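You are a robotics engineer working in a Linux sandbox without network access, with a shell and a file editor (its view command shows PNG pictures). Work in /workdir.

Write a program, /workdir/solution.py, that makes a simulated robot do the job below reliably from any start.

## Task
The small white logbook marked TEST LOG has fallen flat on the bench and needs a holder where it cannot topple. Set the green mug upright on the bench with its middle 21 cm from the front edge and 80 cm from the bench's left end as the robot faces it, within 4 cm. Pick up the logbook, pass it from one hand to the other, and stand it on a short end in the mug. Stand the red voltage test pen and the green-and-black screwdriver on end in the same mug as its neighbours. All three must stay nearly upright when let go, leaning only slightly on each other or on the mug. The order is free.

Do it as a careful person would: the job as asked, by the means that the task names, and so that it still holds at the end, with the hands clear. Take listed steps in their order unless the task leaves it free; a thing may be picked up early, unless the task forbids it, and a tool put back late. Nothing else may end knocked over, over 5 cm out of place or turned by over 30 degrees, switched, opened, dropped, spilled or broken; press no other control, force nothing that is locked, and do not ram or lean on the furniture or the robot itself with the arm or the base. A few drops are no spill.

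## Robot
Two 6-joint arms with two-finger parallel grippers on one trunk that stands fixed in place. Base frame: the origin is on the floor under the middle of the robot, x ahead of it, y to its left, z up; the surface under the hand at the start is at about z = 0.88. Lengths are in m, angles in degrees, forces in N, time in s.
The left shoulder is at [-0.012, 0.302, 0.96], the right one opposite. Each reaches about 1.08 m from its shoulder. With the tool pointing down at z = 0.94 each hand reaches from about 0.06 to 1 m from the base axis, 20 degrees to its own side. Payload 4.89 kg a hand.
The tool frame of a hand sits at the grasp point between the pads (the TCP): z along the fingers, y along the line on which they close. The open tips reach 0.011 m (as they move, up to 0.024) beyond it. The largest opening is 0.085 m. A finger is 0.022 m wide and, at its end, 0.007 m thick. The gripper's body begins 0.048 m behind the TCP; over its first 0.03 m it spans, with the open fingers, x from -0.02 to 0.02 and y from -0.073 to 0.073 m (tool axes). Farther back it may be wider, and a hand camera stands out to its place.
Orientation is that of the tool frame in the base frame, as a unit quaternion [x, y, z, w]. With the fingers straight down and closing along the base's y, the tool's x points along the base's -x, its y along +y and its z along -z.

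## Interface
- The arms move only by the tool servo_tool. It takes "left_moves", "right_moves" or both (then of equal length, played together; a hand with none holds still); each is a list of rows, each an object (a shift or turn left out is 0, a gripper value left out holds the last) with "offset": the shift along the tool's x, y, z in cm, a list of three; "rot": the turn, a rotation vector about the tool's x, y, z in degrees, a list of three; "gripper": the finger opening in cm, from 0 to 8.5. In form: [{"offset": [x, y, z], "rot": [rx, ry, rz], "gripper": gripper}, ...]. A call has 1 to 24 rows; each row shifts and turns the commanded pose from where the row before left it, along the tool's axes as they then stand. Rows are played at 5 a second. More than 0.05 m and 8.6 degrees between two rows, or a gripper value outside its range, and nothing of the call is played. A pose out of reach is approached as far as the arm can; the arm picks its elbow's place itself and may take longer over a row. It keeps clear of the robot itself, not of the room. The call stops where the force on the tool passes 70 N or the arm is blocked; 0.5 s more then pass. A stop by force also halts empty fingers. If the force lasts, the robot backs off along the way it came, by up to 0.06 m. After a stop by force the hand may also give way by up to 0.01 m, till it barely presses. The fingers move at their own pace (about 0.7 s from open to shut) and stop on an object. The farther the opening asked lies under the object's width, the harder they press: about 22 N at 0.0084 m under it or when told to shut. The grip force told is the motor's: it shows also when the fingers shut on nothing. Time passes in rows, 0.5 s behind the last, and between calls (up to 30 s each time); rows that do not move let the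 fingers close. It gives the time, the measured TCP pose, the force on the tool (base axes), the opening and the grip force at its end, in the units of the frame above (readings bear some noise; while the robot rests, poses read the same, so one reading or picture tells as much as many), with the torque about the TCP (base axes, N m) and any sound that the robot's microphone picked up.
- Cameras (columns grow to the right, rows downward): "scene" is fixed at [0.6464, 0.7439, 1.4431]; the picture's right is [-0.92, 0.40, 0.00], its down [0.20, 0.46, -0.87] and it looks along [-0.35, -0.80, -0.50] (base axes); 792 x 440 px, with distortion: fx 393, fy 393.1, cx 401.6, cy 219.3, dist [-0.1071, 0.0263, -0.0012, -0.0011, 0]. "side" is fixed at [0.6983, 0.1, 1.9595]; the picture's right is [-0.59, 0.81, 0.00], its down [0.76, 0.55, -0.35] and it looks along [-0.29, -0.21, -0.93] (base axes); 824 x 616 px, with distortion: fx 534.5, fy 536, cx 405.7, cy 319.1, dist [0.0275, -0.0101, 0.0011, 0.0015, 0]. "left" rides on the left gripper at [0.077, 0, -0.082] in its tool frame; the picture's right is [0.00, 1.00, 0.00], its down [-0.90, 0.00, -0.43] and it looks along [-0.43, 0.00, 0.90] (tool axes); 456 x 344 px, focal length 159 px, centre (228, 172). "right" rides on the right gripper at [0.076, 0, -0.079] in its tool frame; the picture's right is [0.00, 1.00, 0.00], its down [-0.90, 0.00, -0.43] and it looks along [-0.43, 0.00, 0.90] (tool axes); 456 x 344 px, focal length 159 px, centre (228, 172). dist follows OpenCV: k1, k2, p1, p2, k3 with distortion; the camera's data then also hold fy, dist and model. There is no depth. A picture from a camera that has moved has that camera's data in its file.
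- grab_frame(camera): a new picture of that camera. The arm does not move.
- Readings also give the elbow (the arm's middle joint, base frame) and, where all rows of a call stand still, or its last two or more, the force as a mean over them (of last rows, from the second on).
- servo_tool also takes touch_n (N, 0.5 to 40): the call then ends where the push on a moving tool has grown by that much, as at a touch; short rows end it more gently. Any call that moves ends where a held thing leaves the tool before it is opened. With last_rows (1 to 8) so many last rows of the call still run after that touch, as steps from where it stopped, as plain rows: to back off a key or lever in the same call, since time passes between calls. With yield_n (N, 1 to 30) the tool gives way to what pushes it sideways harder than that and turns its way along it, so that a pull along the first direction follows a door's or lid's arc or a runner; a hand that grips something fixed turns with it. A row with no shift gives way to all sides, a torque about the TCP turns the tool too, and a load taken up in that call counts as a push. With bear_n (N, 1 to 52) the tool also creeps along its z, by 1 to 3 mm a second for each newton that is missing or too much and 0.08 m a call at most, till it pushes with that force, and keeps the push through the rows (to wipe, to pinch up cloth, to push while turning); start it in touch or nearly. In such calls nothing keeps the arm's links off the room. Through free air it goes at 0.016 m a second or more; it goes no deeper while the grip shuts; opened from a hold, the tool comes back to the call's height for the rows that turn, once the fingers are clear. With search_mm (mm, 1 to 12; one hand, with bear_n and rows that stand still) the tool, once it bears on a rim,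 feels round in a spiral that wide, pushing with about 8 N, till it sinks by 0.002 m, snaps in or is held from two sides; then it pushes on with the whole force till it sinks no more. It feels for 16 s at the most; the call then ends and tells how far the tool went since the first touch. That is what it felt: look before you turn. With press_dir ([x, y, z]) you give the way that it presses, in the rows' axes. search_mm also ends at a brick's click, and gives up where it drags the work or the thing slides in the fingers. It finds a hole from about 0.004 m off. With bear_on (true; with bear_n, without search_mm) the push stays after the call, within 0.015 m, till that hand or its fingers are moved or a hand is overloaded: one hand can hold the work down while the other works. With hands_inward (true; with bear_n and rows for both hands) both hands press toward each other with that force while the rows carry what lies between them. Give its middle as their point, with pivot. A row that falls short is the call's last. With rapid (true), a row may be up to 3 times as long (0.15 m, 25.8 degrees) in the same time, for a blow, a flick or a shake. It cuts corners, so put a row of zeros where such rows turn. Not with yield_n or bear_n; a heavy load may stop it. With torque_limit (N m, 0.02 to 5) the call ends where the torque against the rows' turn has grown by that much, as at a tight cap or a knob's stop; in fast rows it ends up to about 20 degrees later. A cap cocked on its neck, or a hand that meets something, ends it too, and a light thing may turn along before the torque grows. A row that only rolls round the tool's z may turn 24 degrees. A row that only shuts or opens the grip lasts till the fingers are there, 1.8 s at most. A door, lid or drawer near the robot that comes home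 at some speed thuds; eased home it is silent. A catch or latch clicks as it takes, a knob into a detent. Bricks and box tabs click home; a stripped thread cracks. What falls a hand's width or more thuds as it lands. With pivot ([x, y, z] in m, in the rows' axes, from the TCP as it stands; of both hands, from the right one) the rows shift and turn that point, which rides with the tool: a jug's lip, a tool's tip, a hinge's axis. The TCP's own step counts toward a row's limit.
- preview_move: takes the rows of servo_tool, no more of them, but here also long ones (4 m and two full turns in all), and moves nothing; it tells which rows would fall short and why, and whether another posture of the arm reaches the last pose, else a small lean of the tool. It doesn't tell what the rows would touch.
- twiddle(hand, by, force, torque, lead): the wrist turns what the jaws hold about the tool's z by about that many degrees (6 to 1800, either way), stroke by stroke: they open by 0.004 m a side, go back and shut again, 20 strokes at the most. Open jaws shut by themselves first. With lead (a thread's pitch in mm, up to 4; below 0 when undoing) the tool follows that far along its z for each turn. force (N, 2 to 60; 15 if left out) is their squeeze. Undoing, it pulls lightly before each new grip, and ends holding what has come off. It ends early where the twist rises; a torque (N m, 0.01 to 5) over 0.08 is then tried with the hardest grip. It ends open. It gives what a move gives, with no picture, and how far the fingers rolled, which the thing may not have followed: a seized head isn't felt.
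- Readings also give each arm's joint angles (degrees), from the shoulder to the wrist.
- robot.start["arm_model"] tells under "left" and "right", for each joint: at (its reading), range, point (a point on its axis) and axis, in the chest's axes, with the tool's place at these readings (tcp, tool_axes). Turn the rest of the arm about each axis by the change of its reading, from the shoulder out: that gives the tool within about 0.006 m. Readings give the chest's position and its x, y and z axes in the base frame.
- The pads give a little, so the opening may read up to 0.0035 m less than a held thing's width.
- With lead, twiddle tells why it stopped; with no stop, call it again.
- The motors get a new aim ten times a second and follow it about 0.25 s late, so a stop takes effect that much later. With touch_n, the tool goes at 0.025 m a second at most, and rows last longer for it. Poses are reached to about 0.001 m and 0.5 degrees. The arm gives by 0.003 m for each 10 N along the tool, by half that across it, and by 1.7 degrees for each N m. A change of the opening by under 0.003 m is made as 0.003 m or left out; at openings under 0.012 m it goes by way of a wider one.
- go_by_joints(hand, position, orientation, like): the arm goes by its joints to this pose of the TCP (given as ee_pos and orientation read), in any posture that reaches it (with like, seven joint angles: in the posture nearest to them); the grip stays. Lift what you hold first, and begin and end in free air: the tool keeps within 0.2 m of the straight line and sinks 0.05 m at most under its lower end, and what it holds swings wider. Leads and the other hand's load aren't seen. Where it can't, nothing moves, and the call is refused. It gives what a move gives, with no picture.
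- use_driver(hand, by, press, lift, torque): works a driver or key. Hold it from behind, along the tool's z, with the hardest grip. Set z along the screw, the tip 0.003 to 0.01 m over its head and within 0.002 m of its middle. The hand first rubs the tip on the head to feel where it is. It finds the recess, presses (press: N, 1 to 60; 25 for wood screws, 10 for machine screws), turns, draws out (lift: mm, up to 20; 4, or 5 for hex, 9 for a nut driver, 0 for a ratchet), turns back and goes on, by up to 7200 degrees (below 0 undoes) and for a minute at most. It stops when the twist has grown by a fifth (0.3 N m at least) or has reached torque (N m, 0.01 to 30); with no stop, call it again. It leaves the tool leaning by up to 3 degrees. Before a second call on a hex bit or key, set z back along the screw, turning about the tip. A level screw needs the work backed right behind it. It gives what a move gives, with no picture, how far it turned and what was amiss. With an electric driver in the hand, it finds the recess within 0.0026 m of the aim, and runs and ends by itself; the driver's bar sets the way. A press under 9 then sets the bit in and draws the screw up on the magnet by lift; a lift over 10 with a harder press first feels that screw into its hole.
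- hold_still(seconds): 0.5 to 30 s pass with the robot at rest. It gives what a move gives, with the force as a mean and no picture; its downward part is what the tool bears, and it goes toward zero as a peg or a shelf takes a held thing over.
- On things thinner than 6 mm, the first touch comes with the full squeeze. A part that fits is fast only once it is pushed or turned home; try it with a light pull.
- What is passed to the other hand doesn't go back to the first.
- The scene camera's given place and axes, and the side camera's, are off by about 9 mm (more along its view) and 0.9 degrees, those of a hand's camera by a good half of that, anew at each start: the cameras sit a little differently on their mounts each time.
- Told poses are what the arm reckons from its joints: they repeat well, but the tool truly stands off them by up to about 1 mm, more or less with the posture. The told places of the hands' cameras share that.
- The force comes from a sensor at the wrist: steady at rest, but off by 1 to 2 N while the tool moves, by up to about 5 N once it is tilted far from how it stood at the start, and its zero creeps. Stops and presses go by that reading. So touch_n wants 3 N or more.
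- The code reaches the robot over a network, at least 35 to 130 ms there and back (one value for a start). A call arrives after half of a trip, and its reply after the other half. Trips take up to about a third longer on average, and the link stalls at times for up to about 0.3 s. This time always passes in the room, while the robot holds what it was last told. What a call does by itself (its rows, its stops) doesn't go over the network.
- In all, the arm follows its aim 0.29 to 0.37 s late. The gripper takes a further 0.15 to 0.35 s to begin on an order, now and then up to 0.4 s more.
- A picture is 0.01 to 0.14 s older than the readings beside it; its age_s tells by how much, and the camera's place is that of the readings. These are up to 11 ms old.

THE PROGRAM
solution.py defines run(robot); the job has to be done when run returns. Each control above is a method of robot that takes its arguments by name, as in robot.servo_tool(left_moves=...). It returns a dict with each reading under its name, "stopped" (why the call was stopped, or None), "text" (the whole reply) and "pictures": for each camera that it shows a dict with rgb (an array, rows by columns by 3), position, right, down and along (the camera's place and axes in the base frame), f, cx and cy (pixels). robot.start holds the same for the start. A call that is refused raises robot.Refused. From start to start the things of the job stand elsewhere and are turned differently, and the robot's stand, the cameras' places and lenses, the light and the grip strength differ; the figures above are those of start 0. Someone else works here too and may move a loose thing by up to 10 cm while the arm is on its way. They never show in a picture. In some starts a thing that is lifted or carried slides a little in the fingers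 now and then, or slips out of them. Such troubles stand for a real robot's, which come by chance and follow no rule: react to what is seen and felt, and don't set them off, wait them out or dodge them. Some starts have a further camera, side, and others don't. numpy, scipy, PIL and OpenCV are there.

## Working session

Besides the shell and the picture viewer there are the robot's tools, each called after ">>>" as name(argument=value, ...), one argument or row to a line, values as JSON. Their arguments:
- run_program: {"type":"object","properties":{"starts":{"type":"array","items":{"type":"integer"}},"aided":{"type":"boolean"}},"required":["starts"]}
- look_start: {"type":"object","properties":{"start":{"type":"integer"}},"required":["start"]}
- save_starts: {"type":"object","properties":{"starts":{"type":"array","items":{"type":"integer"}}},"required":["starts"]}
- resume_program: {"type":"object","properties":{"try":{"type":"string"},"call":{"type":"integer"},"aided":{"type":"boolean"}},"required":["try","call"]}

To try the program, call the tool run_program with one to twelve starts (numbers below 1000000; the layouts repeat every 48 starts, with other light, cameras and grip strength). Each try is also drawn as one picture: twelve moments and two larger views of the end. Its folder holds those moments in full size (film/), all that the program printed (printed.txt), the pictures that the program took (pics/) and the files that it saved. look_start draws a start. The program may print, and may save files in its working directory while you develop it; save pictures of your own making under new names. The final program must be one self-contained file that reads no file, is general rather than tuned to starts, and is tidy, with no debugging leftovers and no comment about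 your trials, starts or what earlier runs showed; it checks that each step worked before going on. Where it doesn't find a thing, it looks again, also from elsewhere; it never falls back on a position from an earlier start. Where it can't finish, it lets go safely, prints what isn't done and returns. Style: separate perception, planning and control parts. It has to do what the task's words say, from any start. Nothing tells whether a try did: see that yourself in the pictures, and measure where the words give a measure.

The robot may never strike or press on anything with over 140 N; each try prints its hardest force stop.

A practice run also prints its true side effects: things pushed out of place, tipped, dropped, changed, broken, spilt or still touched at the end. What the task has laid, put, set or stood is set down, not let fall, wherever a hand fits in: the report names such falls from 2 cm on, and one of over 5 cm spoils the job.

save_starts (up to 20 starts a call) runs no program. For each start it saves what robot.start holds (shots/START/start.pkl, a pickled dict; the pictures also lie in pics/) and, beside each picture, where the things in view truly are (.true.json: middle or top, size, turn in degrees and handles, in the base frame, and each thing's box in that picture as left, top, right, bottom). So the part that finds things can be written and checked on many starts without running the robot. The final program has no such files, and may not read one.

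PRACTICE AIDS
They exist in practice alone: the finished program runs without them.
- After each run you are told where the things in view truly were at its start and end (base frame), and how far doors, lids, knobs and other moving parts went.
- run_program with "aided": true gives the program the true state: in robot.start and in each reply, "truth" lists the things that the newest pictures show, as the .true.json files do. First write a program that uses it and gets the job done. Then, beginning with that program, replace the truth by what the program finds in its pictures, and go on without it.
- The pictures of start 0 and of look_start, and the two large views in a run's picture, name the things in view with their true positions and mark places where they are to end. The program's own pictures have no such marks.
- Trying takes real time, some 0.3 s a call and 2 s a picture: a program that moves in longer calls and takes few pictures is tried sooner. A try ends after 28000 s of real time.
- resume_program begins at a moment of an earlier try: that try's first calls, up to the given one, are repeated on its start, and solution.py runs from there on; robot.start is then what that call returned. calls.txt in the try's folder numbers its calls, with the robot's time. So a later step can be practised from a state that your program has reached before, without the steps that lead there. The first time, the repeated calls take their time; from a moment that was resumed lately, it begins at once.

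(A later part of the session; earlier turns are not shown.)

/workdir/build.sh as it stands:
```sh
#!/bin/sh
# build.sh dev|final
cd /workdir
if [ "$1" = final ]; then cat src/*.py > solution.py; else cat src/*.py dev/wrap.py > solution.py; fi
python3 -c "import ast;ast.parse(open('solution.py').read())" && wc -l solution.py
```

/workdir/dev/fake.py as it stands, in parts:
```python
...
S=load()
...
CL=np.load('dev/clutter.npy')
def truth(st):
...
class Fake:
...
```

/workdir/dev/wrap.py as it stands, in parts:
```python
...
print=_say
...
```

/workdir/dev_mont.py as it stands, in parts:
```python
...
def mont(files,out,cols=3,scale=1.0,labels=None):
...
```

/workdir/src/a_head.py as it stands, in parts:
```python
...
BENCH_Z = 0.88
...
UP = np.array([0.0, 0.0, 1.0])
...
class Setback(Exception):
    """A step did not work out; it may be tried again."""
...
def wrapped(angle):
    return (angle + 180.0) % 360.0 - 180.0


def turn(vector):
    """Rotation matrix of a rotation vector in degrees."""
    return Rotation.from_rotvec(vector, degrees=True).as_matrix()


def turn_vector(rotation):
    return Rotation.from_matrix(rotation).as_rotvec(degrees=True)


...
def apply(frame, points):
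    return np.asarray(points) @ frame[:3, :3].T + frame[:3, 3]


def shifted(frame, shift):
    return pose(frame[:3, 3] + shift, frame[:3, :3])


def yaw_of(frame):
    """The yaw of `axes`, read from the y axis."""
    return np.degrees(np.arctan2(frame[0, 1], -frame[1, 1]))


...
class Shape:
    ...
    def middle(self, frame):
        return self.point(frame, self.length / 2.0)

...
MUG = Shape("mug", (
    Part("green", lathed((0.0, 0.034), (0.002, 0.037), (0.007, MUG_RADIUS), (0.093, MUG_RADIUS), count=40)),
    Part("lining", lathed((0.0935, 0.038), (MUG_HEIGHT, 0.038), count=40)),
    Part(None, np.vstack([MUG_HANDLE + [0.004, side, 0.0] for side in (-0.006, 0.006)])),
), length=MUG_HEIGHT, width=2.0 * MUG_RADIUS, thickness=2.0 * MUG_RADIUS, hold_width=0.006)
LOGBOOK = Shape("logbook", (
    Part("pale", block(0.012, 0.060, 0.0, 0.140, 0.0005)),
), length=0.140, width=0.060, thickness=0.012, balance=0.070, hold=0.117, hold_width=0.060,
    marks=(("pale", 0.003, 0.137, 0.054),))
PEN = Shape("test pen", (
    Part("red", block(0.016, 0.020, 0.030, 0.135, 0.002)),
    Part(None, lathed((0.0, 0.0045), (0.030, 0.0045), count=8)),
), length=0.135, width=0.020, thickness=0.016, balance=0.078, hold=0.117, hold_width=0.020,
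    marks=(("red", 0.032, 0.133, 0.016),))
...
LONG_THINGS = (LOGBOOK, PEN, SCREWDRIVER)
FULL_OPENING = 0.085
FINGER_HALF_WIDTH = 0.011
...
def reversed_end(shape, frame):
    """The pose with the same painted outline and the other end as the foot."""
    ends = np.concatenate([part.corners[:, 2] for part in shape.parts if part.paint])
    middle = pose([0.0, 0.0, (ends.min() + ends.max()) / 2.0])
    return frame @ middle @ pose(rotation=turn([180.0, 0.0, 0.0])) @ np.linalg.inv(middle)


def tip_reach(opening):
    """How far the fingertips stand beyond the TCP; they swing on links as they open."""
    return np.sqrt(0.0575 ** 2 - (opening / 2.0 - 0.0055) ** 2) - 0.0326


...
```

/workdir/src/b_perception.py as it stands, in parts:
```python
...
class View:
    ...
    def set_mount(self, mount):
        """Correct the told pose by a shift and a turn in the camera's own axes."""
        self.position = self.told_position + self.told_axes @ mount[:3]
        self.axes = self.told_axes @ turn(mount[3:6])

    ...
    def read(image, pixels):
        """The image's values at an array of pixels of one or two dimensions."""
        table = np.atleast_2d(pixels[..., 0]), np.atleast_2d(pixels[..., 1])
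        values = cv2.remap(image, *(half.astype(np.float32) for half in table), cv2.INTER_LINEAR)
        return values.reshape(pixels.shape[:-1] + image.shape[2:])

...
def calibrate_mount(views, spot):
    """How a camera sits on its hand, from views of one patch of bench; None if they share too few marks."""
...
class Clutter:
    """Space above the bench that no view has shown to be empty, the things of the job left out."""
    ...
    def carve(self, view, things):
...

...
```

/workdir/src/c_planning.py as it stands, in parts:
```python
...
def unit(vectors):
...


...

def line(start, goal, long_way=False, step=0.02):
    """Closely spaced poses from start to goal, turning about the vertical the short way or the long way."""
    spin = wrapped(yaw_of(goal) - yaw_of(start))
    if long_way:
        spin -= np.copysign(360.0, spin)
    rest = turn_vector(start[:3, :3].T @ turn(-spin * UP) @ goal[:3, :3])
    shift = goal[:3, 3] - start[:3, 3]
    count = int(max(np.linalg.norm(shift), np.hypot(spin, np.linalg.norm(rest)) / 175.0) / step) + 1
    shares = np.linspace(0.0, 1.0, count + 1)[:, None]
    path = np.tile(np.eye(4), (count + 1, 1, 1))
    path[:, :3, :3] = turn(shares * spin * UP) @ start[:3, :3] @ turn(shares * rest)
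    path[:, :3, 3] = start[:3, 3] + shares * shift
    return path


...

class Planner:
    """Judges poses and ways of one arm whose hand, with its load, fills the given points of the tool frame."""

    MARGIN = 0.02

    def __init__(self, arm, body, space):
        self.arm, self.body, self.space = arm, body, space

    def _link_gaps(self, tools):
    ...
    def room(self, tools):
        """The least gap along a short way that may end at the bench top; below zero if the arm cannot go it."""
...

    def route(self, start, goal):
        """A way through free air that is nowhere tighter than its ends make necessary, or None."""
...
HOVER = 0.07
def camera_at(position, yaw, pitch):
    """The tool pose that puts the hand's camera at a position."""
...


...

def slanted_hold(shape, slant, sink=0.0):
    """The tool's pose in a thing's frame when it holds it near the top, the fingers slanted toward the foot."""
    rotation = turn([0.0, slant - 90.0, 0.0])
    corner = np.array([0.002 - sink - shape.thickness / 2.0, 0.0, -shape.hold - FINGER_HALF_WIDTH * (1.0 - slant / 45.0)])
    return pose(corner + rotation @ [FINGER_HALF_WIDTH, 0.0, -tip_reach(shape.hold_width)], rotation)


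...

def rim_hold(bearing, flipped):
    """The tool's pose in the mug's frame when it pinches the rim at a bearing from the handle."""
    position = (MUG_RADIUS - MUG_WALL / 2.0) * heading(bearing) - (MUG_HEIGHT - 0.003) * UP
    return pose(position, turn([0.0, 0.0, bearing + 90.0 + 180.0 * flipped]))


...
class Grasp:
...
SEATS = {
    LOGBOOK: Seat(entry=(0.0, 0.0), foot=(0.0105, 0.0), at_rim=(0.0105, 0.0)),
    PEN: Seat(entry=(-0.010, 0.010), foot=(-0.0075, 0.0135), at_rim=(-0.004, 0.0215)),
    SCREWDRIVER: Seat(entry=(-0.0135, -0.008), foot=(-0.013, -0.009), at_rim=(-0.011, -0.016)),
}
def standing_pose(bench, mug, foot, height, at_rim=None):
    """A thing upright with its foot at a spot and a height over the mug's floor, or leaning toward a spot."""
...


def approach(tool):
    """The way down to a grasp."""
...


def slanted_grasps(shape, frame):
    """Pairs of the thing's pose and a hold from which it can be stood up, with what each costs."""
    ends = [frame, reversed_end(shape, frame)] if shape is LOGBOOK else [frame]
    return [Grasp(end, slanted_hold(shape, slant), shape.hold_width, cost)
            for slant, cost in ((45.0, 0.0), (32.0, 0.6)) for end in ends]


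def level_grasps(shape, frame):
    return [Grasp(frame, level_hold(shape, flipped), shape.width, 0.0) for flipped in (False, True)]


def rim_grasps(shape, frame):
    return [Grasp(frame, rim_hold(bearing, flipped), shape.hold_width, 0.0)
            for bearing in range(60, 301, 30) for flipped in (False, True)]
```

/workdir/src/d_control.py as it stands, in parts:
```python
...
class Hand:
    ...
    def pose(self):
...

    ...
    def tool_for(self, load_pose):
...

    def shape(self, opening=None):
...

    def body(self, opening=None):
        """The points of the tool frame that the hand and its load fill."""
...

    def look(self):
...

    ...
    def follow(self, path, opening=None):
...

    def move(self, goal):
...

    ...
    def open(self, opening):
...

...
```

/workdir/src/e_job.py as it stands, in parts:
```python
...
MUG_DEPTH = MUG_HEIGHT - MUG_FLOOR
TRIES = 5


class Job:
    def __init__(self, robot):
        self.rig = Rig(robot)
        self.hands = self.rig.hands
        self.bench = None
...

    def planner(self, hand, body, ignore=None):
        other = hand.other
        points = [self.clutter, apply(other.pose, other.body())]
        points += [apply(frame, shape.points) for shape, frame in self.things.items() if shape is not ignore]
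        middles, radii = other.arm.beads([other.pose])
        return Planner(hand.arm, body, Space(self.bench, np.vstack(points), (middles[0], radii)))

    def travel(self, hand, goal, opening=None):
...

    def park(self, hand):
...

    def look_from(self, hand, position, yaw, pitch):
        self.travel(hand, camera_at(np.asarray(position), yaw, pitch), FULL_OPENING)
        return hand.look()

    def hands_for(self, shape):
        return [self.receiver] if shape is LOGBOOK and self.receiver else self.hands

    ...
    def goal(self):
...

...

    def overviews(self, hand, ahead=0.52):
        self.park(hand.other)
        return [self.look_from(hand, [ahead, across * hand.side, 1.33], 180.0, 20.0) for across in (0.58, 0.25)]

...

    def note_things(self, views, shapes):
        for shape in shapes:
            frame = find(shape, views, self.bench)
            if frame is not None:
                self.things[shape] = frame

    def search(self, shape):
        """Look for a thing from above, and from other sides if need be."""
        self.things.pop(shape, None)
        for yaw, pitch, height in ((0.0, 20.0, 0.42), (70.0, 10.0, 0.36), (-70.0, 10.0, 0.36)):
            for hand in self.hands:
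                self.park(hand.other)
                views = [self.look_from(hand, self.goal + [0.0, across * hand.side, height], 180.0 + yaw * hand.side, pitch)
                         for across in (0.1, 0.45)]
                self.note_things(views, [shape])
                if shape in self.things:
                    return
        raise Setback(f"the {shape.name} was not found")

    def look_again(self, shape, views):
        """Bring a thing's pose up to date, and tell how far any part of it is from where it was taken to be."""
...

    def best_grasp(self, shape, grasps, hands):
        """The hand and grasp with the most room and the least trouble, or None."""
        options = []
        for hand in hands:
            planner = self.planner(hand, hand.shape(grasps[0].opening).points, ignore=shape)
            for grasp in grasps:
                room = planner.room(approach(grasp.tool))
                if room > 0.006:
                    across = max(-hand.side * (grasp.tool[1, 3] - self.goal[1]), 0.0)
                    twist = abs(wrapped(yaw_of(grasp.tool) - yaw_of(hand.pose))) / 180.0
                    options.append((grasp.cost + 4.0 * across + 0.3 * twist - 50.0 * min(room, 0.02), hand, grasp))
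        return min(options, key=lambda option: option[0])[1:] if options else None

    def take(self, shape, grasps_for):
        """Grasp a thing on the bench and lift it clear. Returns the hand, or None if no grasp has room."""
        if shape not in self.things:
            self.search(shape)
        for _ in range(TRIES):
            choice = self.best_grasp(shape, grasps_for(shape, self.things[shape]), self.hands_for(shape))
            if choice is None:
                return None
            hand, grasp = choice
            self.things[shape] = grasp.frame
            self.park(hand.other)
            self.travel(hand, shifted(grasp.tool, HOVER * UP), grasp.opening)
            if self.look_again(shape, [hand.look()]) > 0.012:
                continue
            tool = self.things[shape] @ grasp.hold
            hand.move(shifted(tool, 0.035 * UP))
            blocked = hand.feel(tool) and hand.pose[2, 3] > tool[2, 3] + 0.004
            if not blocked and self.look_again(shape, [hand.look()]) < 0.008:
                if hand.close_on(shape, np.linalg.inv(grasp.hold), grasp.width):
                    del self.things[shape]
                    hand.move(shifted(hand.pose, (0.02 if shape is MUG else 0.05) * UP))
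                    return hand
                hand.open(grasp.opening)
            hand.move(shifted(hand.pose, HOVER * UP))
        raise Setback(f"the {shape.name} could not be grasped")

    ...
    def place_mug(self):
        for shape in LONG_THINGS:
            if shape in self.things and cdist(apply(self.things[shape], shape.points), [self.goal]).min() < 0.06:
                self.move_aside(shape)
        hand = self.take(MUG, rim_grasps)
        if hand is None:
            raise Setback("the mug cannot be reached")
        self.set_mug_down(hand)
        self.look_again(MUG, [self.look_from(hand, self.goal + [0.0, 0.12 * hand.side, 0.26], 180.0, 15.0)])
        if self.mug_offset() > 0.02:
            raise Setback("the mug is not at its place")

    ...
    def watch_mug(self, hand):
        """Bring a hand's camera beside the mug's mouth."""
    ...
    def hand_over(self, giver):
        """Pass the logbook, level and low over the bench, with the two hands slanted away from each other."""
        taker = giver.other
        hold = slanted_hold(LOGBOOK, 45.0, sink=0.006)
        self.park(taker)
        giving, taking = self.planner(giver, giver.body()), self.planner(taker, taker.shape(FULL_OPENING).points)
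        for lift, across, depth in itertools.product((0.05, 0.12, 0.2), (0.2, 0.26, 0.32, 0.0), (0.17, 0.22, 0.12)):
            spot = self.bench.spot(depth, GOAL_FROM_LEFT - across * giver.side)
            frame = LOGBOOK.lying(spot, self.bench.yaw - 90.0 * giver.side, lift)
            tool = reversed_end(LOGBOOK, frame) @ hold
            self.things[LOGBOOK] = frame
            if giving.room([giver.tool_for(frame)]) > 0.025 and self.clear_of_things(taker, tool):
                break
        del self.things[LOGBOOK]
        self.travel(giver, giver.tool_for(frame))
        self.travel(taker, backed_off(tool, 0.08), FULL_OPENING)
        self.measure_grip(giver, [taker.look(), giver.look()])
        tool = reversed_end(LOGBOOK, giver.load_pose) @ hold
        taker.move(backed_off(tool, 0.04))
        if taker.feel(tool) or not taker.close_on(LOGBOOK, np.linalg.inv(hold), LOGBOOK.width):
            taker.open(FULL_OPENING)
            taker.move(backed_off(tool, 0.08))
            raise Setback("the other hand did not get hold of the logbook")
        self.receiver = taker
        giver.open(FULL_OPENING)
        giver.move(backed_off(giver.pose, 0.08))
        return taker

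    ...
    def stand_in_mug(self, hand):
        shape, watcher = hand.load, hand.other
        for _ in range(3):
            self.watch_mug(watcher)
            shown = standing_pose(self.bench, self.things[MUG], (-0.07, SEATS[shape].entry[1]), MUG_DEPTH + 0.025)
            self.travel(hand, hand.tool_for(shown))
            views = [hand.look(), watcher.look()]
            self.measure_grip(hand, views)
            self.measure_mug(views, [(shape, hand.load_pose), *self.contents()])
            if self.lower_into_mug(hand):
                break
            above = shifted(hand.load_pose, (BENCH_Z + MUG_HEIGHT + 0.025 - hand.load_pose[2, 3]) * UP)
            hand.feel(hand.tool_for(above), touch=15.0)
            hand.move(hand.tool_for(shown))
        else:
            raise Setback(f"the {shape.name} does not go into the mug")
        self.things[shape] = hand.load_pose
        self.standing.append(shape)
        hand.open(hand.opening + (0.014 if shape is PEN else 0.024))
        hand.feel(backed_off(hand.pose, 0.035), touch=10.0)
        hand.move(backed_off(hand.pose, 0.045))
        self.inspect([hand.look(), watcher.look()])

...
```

```bash
cd /workdir; python3 - <<'E'
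p='/workdir/src/c_planning.py';s=open(p).read()
i=s.index('def line(');j=s.index('class Planner')
s=s[:i]+'''def line(start, goal, step=0.02, bend=0.0, long_way=False):
    """Closely spaced poses from start to goal, turning about the vertical the short way or the long way."""
    spin = wrapped(yaw_of(goal) - yaw_of(start))
    if long_way:
        spin -= np.copysign(360.0, spin)
    rest = turn_vector(start[:3, :3].T @ turn(-spin * UP) @ goal[:3, :3])
    shift = goal[:3, 3] - start[:3, 3]
    length = max(np.hypot(np.linalg.norm(shift), np.pi * bend), np.hypot(spin, np.linalg.norm(rest)) / 175.0)
    shares = np.linspace(0.0, 1.0, int(length / step) + 2)[:, None]
    path = np.tile(np.eye(4), (len(shares), 1, 1))
    path[:, :3, :3] = turn(shares * spin * UP) @ start[:3, :3] @ turn(shares * rest)
    path[:, :3, 3] = start[:3, 3] + shares * shift + bend * np.sin(np.pi * shares) * unit(np.cross(UP, shift))
    return path


def routes(start, goal):
    """Ways from start to goal, the lower and straighter ones first: up, across with a bend, and down."""
    low, high = sorted((start[2, 3], goal[2, 3]))
    levels = [level for level in low + np.array([0.05, 0.1, 0.16, 0.24, 0.32]) if high + 0.02 < level < 1.36]
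    for level, bend, long_way in itertools.product([None, high, *levels], (0.0, 0.06, -0.06, 0.13, -0.13), (False, True)):
        if level is None:
            yield line(start, goal, bend=bend, long_way=long_way)
        else:
            first, last = (shifted(end, (level - end[2, 3]) * UP) for end in (start, goal))
            yield np.concatenate([line(start, first), line(first, last, bend=bend, long_way=long_way), line(last, goal)])


'''+s[j:]
open(p,'w').write(s)
E
python3 dev/fake.py 0 40
```

```text
0 calls 106 rows 982 cpu 3.2 mug:r90 log:l45 Setback: the left arm has no free way. log:r45 tes:l32 scr:r45
1 calls 117 rows 1110 cpu 3.8 mug:r90 log:l45 Setback: the left arm has no free way. log:r45 tes:l0 Setback: the test pen had to be moved first. tes:l45 scr:l45
2 calls 106 rows 1009 cpu 3.3 mug:r90 log:l45 Setback: the left arm has no free way. log:r45 tes:l32 scr:r45
3 calls 117 rows 1086 cpu 3.8 mug:r90 log:l32 Setback: the left arm has no free way. log:r45 tes:l45 scr:l0 Setback: the screwdriver had to be moved first. scr:l45
4 calls 117 rows 1066 cpu 3.4 mug:r90 log:l45 Setback: the left arm has no free way. log:r45 tes:l0 Setback: the test pen had to be moved first. tes:l32 scr:r45
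5 calls 117 rows 1061 cpu 3.8 mug:r90 log:l45 Setback: the left arm has no free way. log:r45 tes:l0 Setback: the test pen had to be moved first. tes:l32 scr:r45
6 calls 106 rows 976 cpu 3.1 mug:r90 log:l45 Setback: the left arm has no free way. log:r45 tes:l45 scr:r45
7 calls 86 rows 943 cpu 0.7 Setback: the right arm has no free way. Setback: the right arm has no free way. Setback: the right arm has no free way. Setback: the right arm has no free way. Setback: the right arm has no free way. FAIL too many setbacks
8 calls 116 rows 1051 cpu 3.2 mug:r90 log:l32 Setback: the left arm has no free way. log:r45 tes:l0 Setback: the test pen had to be moved first. tes:l32 scr:r45
9 calls 107 rows 1002 cpu 3.4 mug:r90 log:l45 Setback: the left arm has no free way. log:r45 tes:r45 scr:r45
10 calls 86 rows 942 cpu 0.8 Setback: the right arm has no free way. Setback: the right arm has no free way. Setback: the right arm has no free way. Setback: the right arm has no free way. Setback: the right arm has no free way. FAIL too many setbacks
11 calls 115 rows 1061 cpu 3.4 mug:r90 log:l45 Setback: the left arm has no free way. log:r45 tes:l0 Setback: the test pen had to be moved first. tes:l45 scr:l45
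12 calls 107 rows 1021 cpu 3.3 mug:r90 log:l45 Setback: the left arm has no free way. log:r45 tes:l45 scr:r45
13 calls 108 rows 1045 cpu 3.7 mug:r90 log:l45 Setback: the left arm has no free way. log:r45 tes:l45 scr:r32
14 calls 105 rows 987 cpu 3.3 mug:r90 log:l45 Setback: the left arm has no free way. log:r45 tes:l32 scr:r45
15 calls 116 rows 1047 cpu 3.3 mug:r90 log:l45 Setback: the left arm has no free way. log:r45 tes:l0 Setback: the test pen had to be moved first. tes:l32 scr:r45
16 calls 117 rows 1082 cpu 3.7 mug:l90 log:l45 Setback: the left arm has no free way. log:r45 tes:l0 Setback: the test pen had to be moved first. tes:l32 scr:r45
17 calls 117 rows 1079 cpu 3.4 mug:r90 log:l45 Setback: the left arm has no free way. log:r45 tes:l32 scr:r0 Setback: the screwdriver had to be moved first. scr:r45
18 calls 116 rows 1040 cpu 3.7 mug:r90 log:l45 Setback: the left arm has no free way. log:r45 tes:l0 Setback: the test pen had to be moved first. tes:l32 scr:r45
19 calls 108 rows 1028 cpu 3.4 mug:r90 log:l45 Setback: the left arm has no free way. log:r45 tes:l45 scr:l45
20 calls 107 rows 1001 cpu 3.0 mug:r90 log:l45 Setback: the left arm has no free way. log:r45 tes:l45 scr:r45
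21 calls 107 rows 999 cpu 3.6 mug:r90 log:l45 Setback: the left arm has no free way. log:r45 tes:l45 scr:r45
22 calls 117 rows 1070 cpu 3.8 mug:r90 log:l45 Setback: the left arm has no free way. log:r45 tes:l0 Setback: the test pen had to be moved first. tes:l32 scr:r45
23 calls 108 rows 1009 cpu 3.1 mug:r90 log:l45 Setback: the left arm has no free way. log:r45 tes:l45 scr:r45
24 calls 115 rows 1067 cpu 3.9 mug:r90 log:l45 Setback: the left arm has no free way. log:r45 tes:l32 scr:r0 Setback: the screwdriver had to be moved first. scr:r45
25 calls 115 rows 1048 cpu 3.8 mug:r90 log:l45 Setback: the left arm has no free way. log:r45 tes:l0 Setback: the test pen had to be moved first. tes:l32 scr:r45
26 calls 108 rows 1027 cpu 3.1 mug:r90 log:l45 Setback: the left arm has no free way. log:r45 tes:l32 scr:r45
27 calls 106 rows 979 cpu 3.4 mug:r90 log:l45 Setback: the left arm has no free way. log:r45 tes:l45 scr:r45
28 calls 119 rows 1106 cpu 3.4 mug:r90 log:l45 Setback: the left arm has no free way. log:r45 tes:l0 Setback: the test pen had to be moved first. tes:l32 scr:l45
29 calls 105 rows 984 cpu 3.2 mug:r90 log:l45 Setback: the left arm has no free way. log:r45 tes:l32 scr:l45
30 calls 116 rows 1052 cpu 3.4 mug:r90 log:l45 Setback: the left arm has no free way. log:r45 tes:l0 Setback: the test pen had to be moved first. tes:l32 scr:r45
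31 calls 115 rows 1050 cpu 3.7 mug:r90 log:l45 Setback: the left arm has no free way. log:r45 tes:l0 Setback: the test pen had to be moved first. tes:l32 scr:r45
32 calls 67 rows 620 cpu 3.2 mug:r90 log:l45 Setback: the left arm has no free way. log:r45 Setback: the test pen cannot be reached. Setback: the test pen cannot be reached. Setback: the test pen cannot be reached. Setback: the test pen cannot be reached. Setback: the test pen cannot be reached. FAIL too many setbacks
33 calls 106 rows 1009 cpu 3.1 mug:r90 log:l45 Setback: the left arm has no free way. log:r45 tes:l32 scr:l45
34 calls 119 rows 1147 cpu 4.0 mug:r90 log:l45 Setback: the left arm has no free way. log:r45 tes:l0 Setback: the test pen had to be moved first. tes:l45 scr:r45
35 calls 106 rows 992 cpu 2.9 mug:r90 log:l45 Setback: the left arm has no free way. log:r45 tes:l45 scr:r32
36 calls 116 rows 1071 cpu 3.4 mug:r90 log:l45 Setback: the left arm has no free way. log:r45 tes:l0 Setback: the test pen had to be moved first. tes:l45 scr:l45
37 calls 117 rows 1085 cpu 3.8 mug:r90 log:l45 Setback: the left arm has no free way. log:r45 tes:l32 scr:r0 Setback: the screwdriver had to be moved first. scr:r45
38 calls 107 rows 1006 cpu 3.5 mug:r90 log:l45 Setback: the left arm has no free way. log:r45 tes:l32 scr:r45
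39 calls 108 rows 1024 cpu 3.1 mug:r90 log:l45 Setback: the left arm has no free way. log:r45 tes:l45 scr:r45
```

```bash
cd /workdir; cat > dev/t1.py <<'E'
from fake import *
ims=[]
for st in (32,4,5,1,8,15):
    b,th=truth(st);F=Fake(st);J=S.Job(F);F.job=J;J.bench=b;J.clutter=CL+b.corner;J.things=dict(th)
    for h in J.hands:J.park(h)
    f=th[S.PEN];print(st,S.PEN.middle(f)-b.corner,S.yaw_of(f))
    for g in S.slanted_grasps(S.PEN,f)+S.level_grasps(S.PEN,f):
        print([round(J.planner(h,h.shape(g.opening).points,S.PEN).room(S.approach(g.tool))*1e3) for h in J.hands],end='')
    print()
    im=np.zeros((500,600,3),'u1')
    def px(p):return np.c_[(b.corner[1]-.2-p[:,1])*1000,(b.corner[0]+.55-p[:,0])*1000].astype(int)
    C=J.clutter[np.argsort(J.clutter[:,2])]
    for p,z in zip(px(C),C[:,2]):cv2.circle(im,tuple(p.tolist()),3,cv2.applyColorMap(np.uint8([[(z-.88)*1900]]),2)[0,0].tolist(),-1)
    for sh,f in th.items():
        for p in px(S.apply(f,sh.points)):cv2.circle(im,tuple(p.tolist()),2,(255,255,255),-1)
    ims.append(im)
mont(ims,'v/a.png',3)
E
python3 dev/t1.py
```

```text
Still running in the background as job /tmp/bash_jobs.1000/a3bf7522d07e (pid 2063).
```

View /workdir/v/a.png

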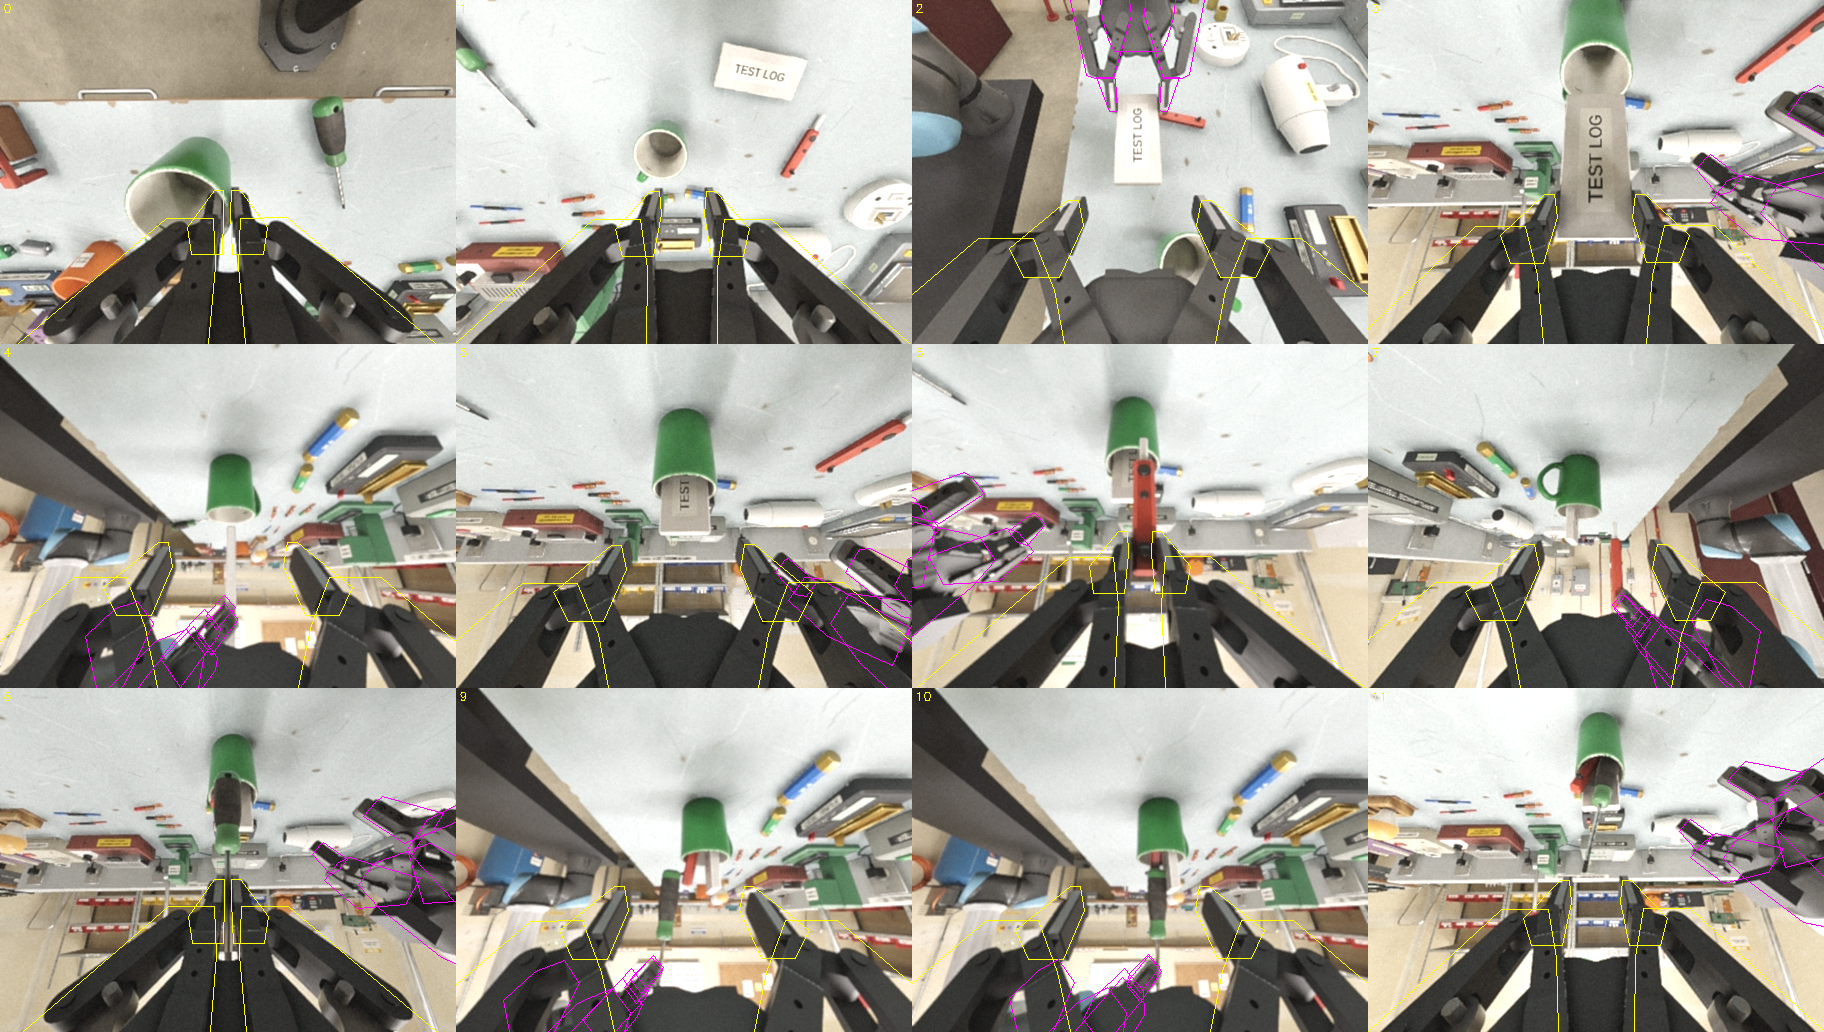

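```bash
J=/tmp/bash_jobs.1000/a3bf7522d07e; cat $J/stdout $J/stderr; ps aux | grep t1.py | head -3; free -m; kill -- -$(cat $J/pid)
```

```text
agent     2091  0.0  0.0   4320  2668 ?        S    22:15   0:00 grep t1.py
               total        used        free      shared  buff/cache   available
Mem:            3984         338        3708          13         123        3646
Swap:              0           0           0
```

```bash
cd /workdir; python3 - <<'E'
p='dev/t1.py';s=open(p).read()
s=s.replace("for p,z in zip(px(C),C[:,2]):cv2.circle(im,tuple(p.tolist()),3,cv2.applyColorMap(np.uint8([[(z-.88)*1900]]),2)[0,0].tolist(),-1)","for p,z in zip(px(C),cv2.applyColorMap(np.uint8((C[:,2:]-.88)*1900),2)[:,0]):cv2.circle(im,tuple(p.tolist()),3,z.tolist(),-1)")
open(p,'w').write(s)
E
timeout 100 python3 dev/t1.py
```

```text
32 [ 0.38 -0.5   0.01] 117.0
[-30, -1000][-29, -1000][1, -1000][1, -1000]
4 [ 0.06 -0.58  0.01] 121.0
[30, 30][30, 30][30, 30][30, 30]
5 [ 0.34 -0.49  0.01] -107.0
[-25, -1000][-3, -1000][27, -1000][27, -1000]
1 [ 0.38 -0.6   0.01] 59.99999999999999
[11, 11][16, 16][2, -1000][16, -1000]
8 [ 0.35 -0.54  0.01] 71.0
[30, 30][30, 30][17, -1000][17, -1000]
15 [ 0.25 -0.47  0.01] -180.0
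[-34, -1000][-1, -1000][30, -1000][-1000, -1000]
```

View /workdir/v/a.png

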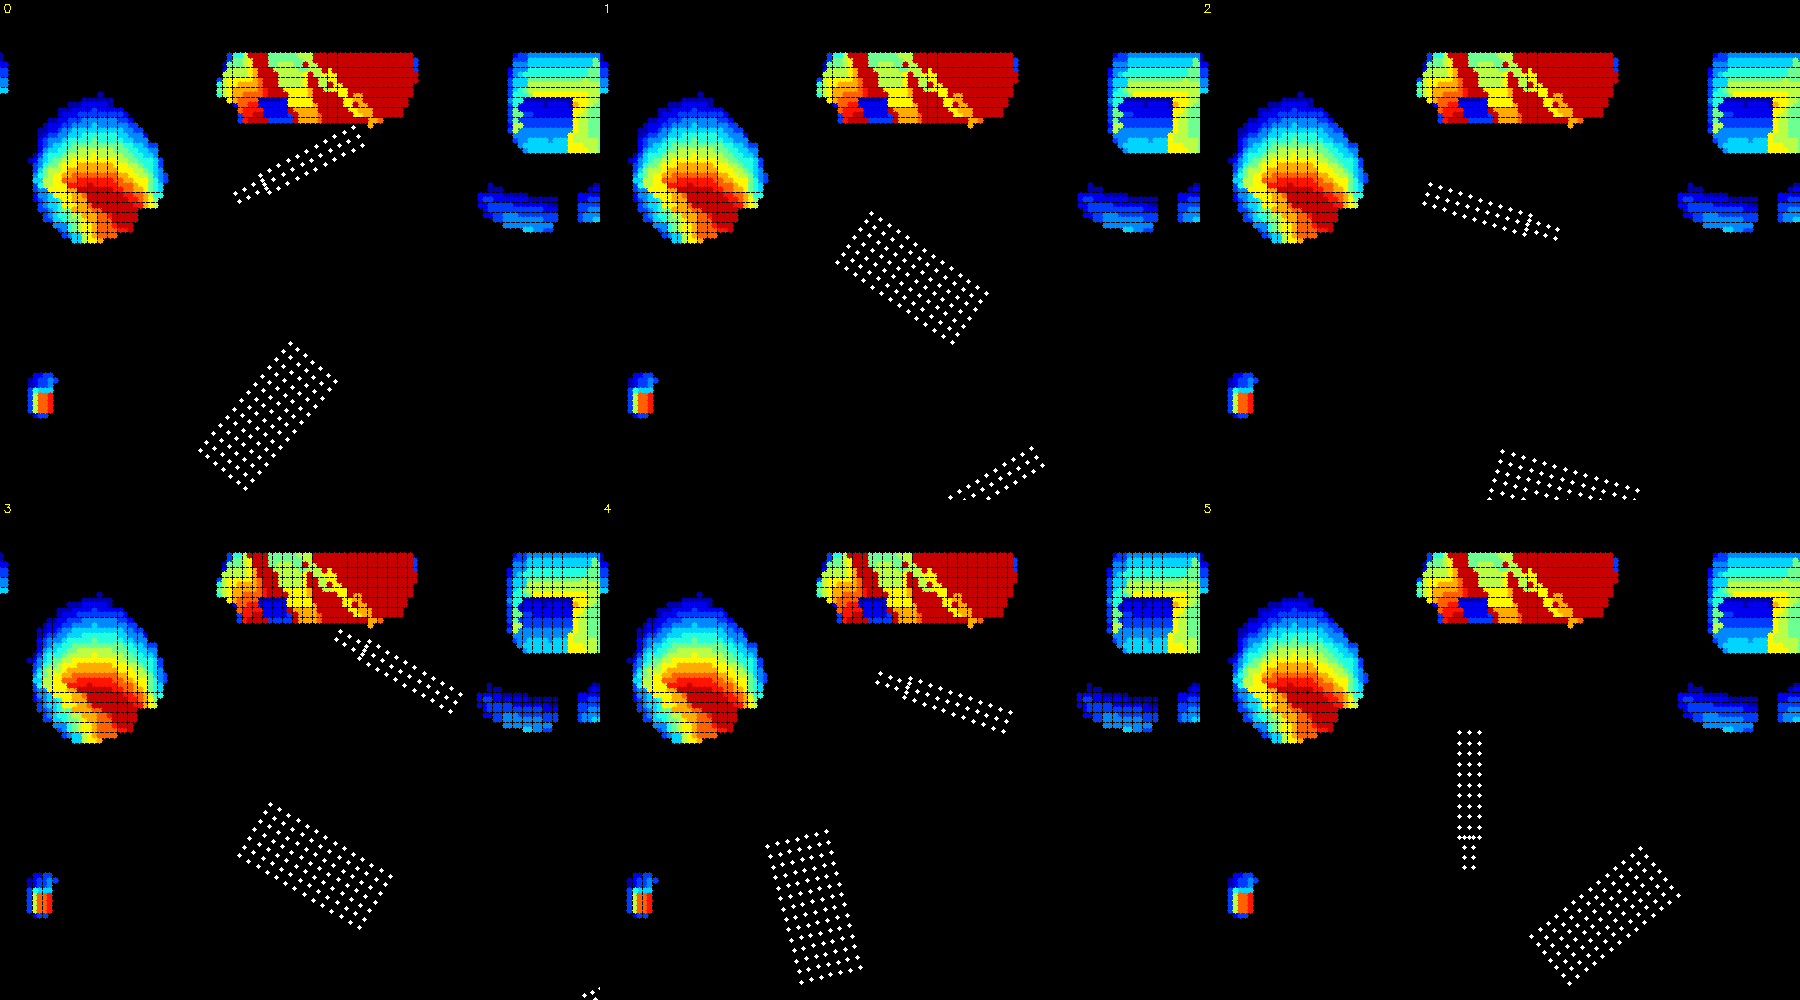

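```bash
cd /workdir; python3 - <<'E'
p='/workdir/src/c_planning.py';s=open(p).read()
i=s.index('def slanted_hold');j=s.index('def rim_hold')
s=s[:i]+'''def side_hold(shape, height, width, slant, flipped=False, sink=0.0):
    """The tool's pose in a thing's frame when the pads close on its sides at a height.

    The fingers slant toward the foot and reach to just short of the face that the thing lies on.
    """
    rotation = turn([0.0, slant - 90.0, 0.0])
    lowest = np.array([0.002 - sink - shape.thickness / 2.0, 0.0, -height - FINGER_HALF_WIDTH * (np.sign(slant) - slant / 45.0)])
    position = lowest + rotation @ [FINGER_HALF_WIDTH * np.sign(slant), 0.0, -tip_reach(width)]
    return pose(position, rotation @ turn([0.0, 0.0, 180.0 * flipped]))


'''+s[j:]
i=s.index('def slanted_grasps');j=s.index('def rim_grasps')
s=s[:i]+'''def slanted_grasps(shape, frame):
    """Grasps near the top, from which a lying thing can be stood up."""
    ends = [frame, reversed_end(shape, frame)] if shape is LOGBOOK else [frame]
    return [Grasp(end, side_hold(shape, shape.hold, shape.hold_width, slant), shape.hold_width, cost)
            for slant, cost in ((45.0, 0.0), (32.0, 0.6)) for end in ends]


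def level_grasps(shape, frame):
    """Grasps from above near the balance, to move a lying thing."""
    return [Grasp(frame, side_hold(shape, shape.balance + off, shape.width, slant, flipped), shape.width,
                  abs(slant) / 100.0 + abs(off) * 10.0)
            for off in (0.0, -0.02) for slant in (0.0, -22.0, 22.0) for flipped in (False, True)]


'''+s[j:]
open(p,'w').write(s)
p='/workdir/src/e_job.py';s=open(p).read()
s=s.replace("slanted_hold(LOGBOOK, 45.0, sink=0.006)","side_hold(LOGBOOK, LOGBOOK.hold, LOGBOOK.width, 45.0, sink=0.006)")
s=s.replace('''    def planner(self, hand, body, ignore=None):
        other = hand.other
        points = [self.clutter, apply(other.pose, other.body())]''','''    def planner(self, hand, body, ignore=None, clutter_height=np.inf):
        other = hand.other
        points = [self.clutter[self.clutter[:, 2] < BENCH_Z + clutter_height], apply(other.pose, other.body())]''')
s=s.replace("def best_grasp(self, shape, grasps, hands):","def best_grasp(self, shape, grasps, hands, clutter_height=np.inf):")
s=s.replace("hand.shape(grasps[0].opening).points, ignore=shape)","hand.shape(grasps[0].opening).points, shape, clutter_height)")
s=s.replace('''            choice = self.best_grasp(shape, grasps_for(shape, self.things[shape]), self.hands_for(shape))
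''','''            options = shape, grasps_for(shape, self.things[shape]), self.hands_for(shape)
            choice = self.best_grasp(*options)
            if choice is None and grasps_for is not slanted_grasps:
                choice = self.best_grasp(*options, clutter_height=0.05)
''')
s=s.replace('''            hand.move(shifted(tool, 0.035 * UP))
            blocked''','''            hand.move(shifted(tool, HOVER * UP))
            blocked''')
s=s.replace('''            self.watch_mug(watcher)
            shown = standing_pose(self.bench, self.things[MUG], (-0.07, SEATS[shape].entry[1]), MUG_DEPTH + 0.025)
            self.travel(hand, hand.tool_for(shown))
''','''            shown = standing_pose(self.bench, self.things[MUG], (-0.07, SEATS[shape].entry[1]), MUG_DEPTH + 0.025)
            self.travel(hand, hand.tool_for(shown))
            self.watch_mug(watcher)
''')
i=s.index('    def overviews');j=s.index('    def note_things')
s=s[:i]+'''    def views_from(self, hand, stations):
        """Pictures from those stations that the hand can get to.

        A station is the camera's place from the goal (back, to the hand's own side, up), its turn and its pitch.
        """
        self.park(hand.other)
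        views = []
        for (back, across, height), twist, pitch in stations:
            tool = camera_at(self.goal + [back, across * hand.side, height], 180.0 + twist * hand.side, pitch)
            path = self.planner(hand, hand.body(FULL_OPENING)).route(hand.pose, tool)
            if path is not None:
                hand.follow(path, FULL_OPENING)
                views.append(hand.look())
        return views

    def find_bench(self):
        hand, views = self.hands[0], []
        self.park(hand.other)
        for ahead, across in ((0.52, 0.58), (0.52, 0.25), (0.46, 0.75), (0.58, 0.45)):
            self.travel(hand, camera_at(np.array([ahead, across, 1.33]), 180.0, 20.0), FULL_OPENING)
            views.append(hand.look())
            self.bench = find_bench(views)
            if self.bench:
                return views
        raise Setback("the bench's edges were not found")

    def calibrate(self, hand):
        """Find how the hand's camera is mounted, by looking at one patch of the bench from several sides."""
        views = []
        for patch in (0.17, 0.3, 0.05):
            round_views = self.views_from(hand, [((back, patch + across, 0.28), twist, pitch)
                                                 for (back, across), twist, pitch in CALIBRATION_STATIONS])
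            views += round_views
            mount = calibrate_mount(round_views, self.goal + [-0.04, patch * hand.side, 0.0])
            if mount is not None:
                hand.mount = mount
                break
        return views

    def survey(self):
        """Find the bench, the things and the clutter, with each hand's camera calibrated on the way."""
        corner_views, high, low = self.find_bench(), [], []
        for hand in self.hands:
            sweep, close = self.views_from(hand, SWEEP_STATIONS), self.calibrate(hand)
            for view in sweep + close + (corner_views if hand is self.hands[0] else []):
                view.set_mount(hand.mount)
            high, low = high + sweep, low + close
        self.bench = find_bench(corner_views + high) or self.bench
        self.note_things(high, (MUG, *LONG_THINGS))
        clutter = Clutter(self.bench)
        for view in corner_views + high + low:
            clutter.carve(view, self.things)
        self.clutter = clutter.points()

'''+s[j:]
i=s.index('        for yaw, pitch, height in ((0.0, 20.0, 0.42)');j=s.index('        raise Setback(f"the {shape.name} was not found")')
s=s[:i]+'''        for stations, hand in itertools.product(SEARCH_STATIONS, self.hands):
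            self.note_things(self.views_from(hand, stations), [shape])
            if shape in self.things:
                return
'''+s[j:]
i=s.index('    def look_from');j=s.index('    def hands_for');s=s[:i]+s[j:]
s=s.replace("self.look_again(MUG, [self.look_from(hand, self.goal + [0.0, 0.12 * hand.side, 0.26], 180.0, 15.0)])","self.look_again(MUG, self.views_from(hand, [((-0.03, 0.14, 0.27), 0.0, 15.0)]))")
s=s.replace('''TRIES = 5
''','''TRIES = 5

SWEEP_STATIONS = (((0.08, 0.62, 0.38), 0.0, 8.0), ((-0.06, 0.36, 0.40), 0.0, 8.0), ((0.06, 0.10, 0.38), 0.0, 15.0))
CALIBRATION_STATIONS = (((-0.04, 0.0), 0.0, 25.0), ((-0.13, 0.0), 0.0, 0.0), ((-0.03, -0.06), 80.0, 25.0),
                        ((-0.03, 0.04), -80.0, 25.0), ((0.0, 0.0), 0.0, 42.0))
SEARCH_STATIONS = tuple([((0.0, across, 0.38), twist, 12.0) for across in (0.45, 0.1)] for twist in (0.0, 70.0, -70.0))
''')
open(p,'w').write(s)
E
timeout 500 python3 dev/fake.py 0 40
```

```text
0 calls 97 rows 932 cpu 1.5 mug:r90 log:l45 tes:l32 scr:r45
1 calls 108 rows 1072 cpu 2.0 mug:r90 log:l45 tes:l0 Setback: the test pen had to be moved first. tes:l45 scr:l45
2 calls 98 rows 972 cpu 1.6 mug:r90 log:l45 tes:l32 scr:r45
3 calls 110 rows 1066 cpu 2.0 mug:r90 log:l32 tes:l45 scr:l0 Setback: the screwdriver had to be moved first. scr:l45
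4 calls 110 rows 1046 cpu 2.0 mug:r90 log:l45 tes:l0 Setback: the test pen had to be moved first. tes:l32 scr:r45
5 calls 110 rows 1044 cpu 2.2 mug:r90 log:l45 tes:l0 Setback: the test pen had to be moved first. tes:l32 scr:r45
6 calls 99 rows 948 cpu 1.5 mug:r90 log:l45 tes:l45 scr:r45
7 calls 107 rows 1034 cpu 1.9 mug:r90 log:l0 Setback: the logbook had to be moved first. log:l45 tes:l45 scr:l45
8 calls 109 rows 1033 cpu 1.8 mug:r90 log:l32 tes:l0 Setback: the test pen had to be moved first. tes:l32 scr:r45
9 calls 100 rows 978 cpu 1.3 mug:r90 log:l45 tes:r45 scr:r45
10 calls 107 rows 1040 cpu 1.9 mug:r90 log:l45 tes:l32 scr:l0 Setback: the screwdriver had to be moved first. scr:l45
11 calls 106 rows 1026 cpu 1.7 mug:r90 log:l45 tes:l0 Setback: the test pen had to be moved first. tes:l45 scr:l45
12 calls 100 rows 981 cpu 1.4 mug:r90 log:l45 tes:l45 scr:r45
13 calls 100 rows 1007 cpu 1.8 mug:r90 log:l45 tes:l45 scr:r32
14 calls 97 rows 936 cpu 1.4 mug:r90 log:l45 tes:l32 scr:r45
15 calls 109 rows 1028 cpu 1.7 mug:r90 log:l45 tes:l0 Setback: the test pen had to be moved first. tes:l32 scr:r45
16 calls 109 rows 1051 cpu 1.8 mug:l90 log:l45 tes:l0 Setback: the test pen had to be moved first. tes:l32 scr:r45
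17 calls 110 rows 1045 cpu 1.6 mug:r90 log:l45 tes:l32 scr:r0 Setback: the screwdriver had to be moved first. scr:r45
18 calls 109 rows 1023 cpu 1.9 mug:r90 log:l45 tes:l0 Setback: the test pen had to be moved first. tes:l32 scr:r45
19 calls 100 rows 990 cpu 1.5 mug:r90 log:l45 tes:l45 scr:l45
20 calls 99 rows 965 cpu 1.4 mug:r90 log:l45 tes:l45 scr:r45
21 calls 100 rows 972 cpu 1.6 mug:r90 log:l45 tes:l45 scr:r45
22 calls 110 rows 1051 cpu 2.0 mug:r90 log:l45 tes:l0 Setback: the test pen had to be moved first. tes:l32 scr:r45
23 calls 98 rows 950 cpu 1.3 mug:r90 log:l45 tes:l45 scr:r45
24 calls 106 rows 1030 cpu 2.1 mug:r90 log:l45 tes:l32 scr:r0 Setback: the screwdriver had to be moved first. scr:r45
25 calls 107 rows 1015 cpu 2.0 mug:r90 log:l45 tes:l0 Setback: the test pen had to be moved first. tes:l32 scr:r45
26 calls 101 rows 999 cpu 1.4 mug:r90 log:l45 tes:l32 scr:r45
27 calls 97 rows 938 cpu 1.6 mug:r90 log:l45 tes:l45 scr:r45
28 calls 110 rows 1074 cpu 1.9 mug:r90 log:l45 tes:l0 Setback: the test pen had to be moved first. tes:l32 scr:l45
29 calls 97 rows 936 cpu 1.3 mug:r90 log:l45 tes:l32 scr:l45
30 calls 108 rows 1018 cpu 1.6 mug:r90 log:l45 tes:l0 Setback: the test pen had to be moved first. tes:l32 scr:r45
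31 calls 107 rows 1018 cpu 1.8 mug:r90 log:l45 tes:l0 Setback: the test pen had to be moved first. tes:l32 scr:r45
32 calls 120 rows 1130 cpu 2.3 mug:r90 log:l45 tes:l0 Setback: the test pen had to be moved first. tes:l32 scr:r0 Setback: the screwdriver had to be moved first. scr:r45
33 calls 97 rows 964 cpu 1.4 mug:r90 log:l45 tes:l32 scr:l45
34 calls 111 rows 1111 cpu 2.2 mug:r90 log:l45 tes:l0 Setback: the test pen had to be moved first. tes:l45 scr:r45
35 calls 98 rows 950 cpu 1.4 mug:r90 log:l45 tes:l45 scr:r32
36 calls 108 rows 1037 cpu 1.9 mug:r90 log:l45 tes:l0 Setback: the test pen had to be moved first. tes:l45 scr:l45
37 calls 108 rows 1051 cpu 2.2 mug:r90 log:l45 tes:l32 scr:r0 Setback: the screwdriver had to be moved first. scr:r45
38 calls 97 rows 953 cpu 1.7 mug:r90 log:l45 tes:l32 scr:r45
39 calls 99 rows 977 cpu 1.5 mug:r90 log:l45 tes:l45 scr:r45
```

```bash
cd /workdir; ./build.sh dev
```

```text
1601 solution.py
```

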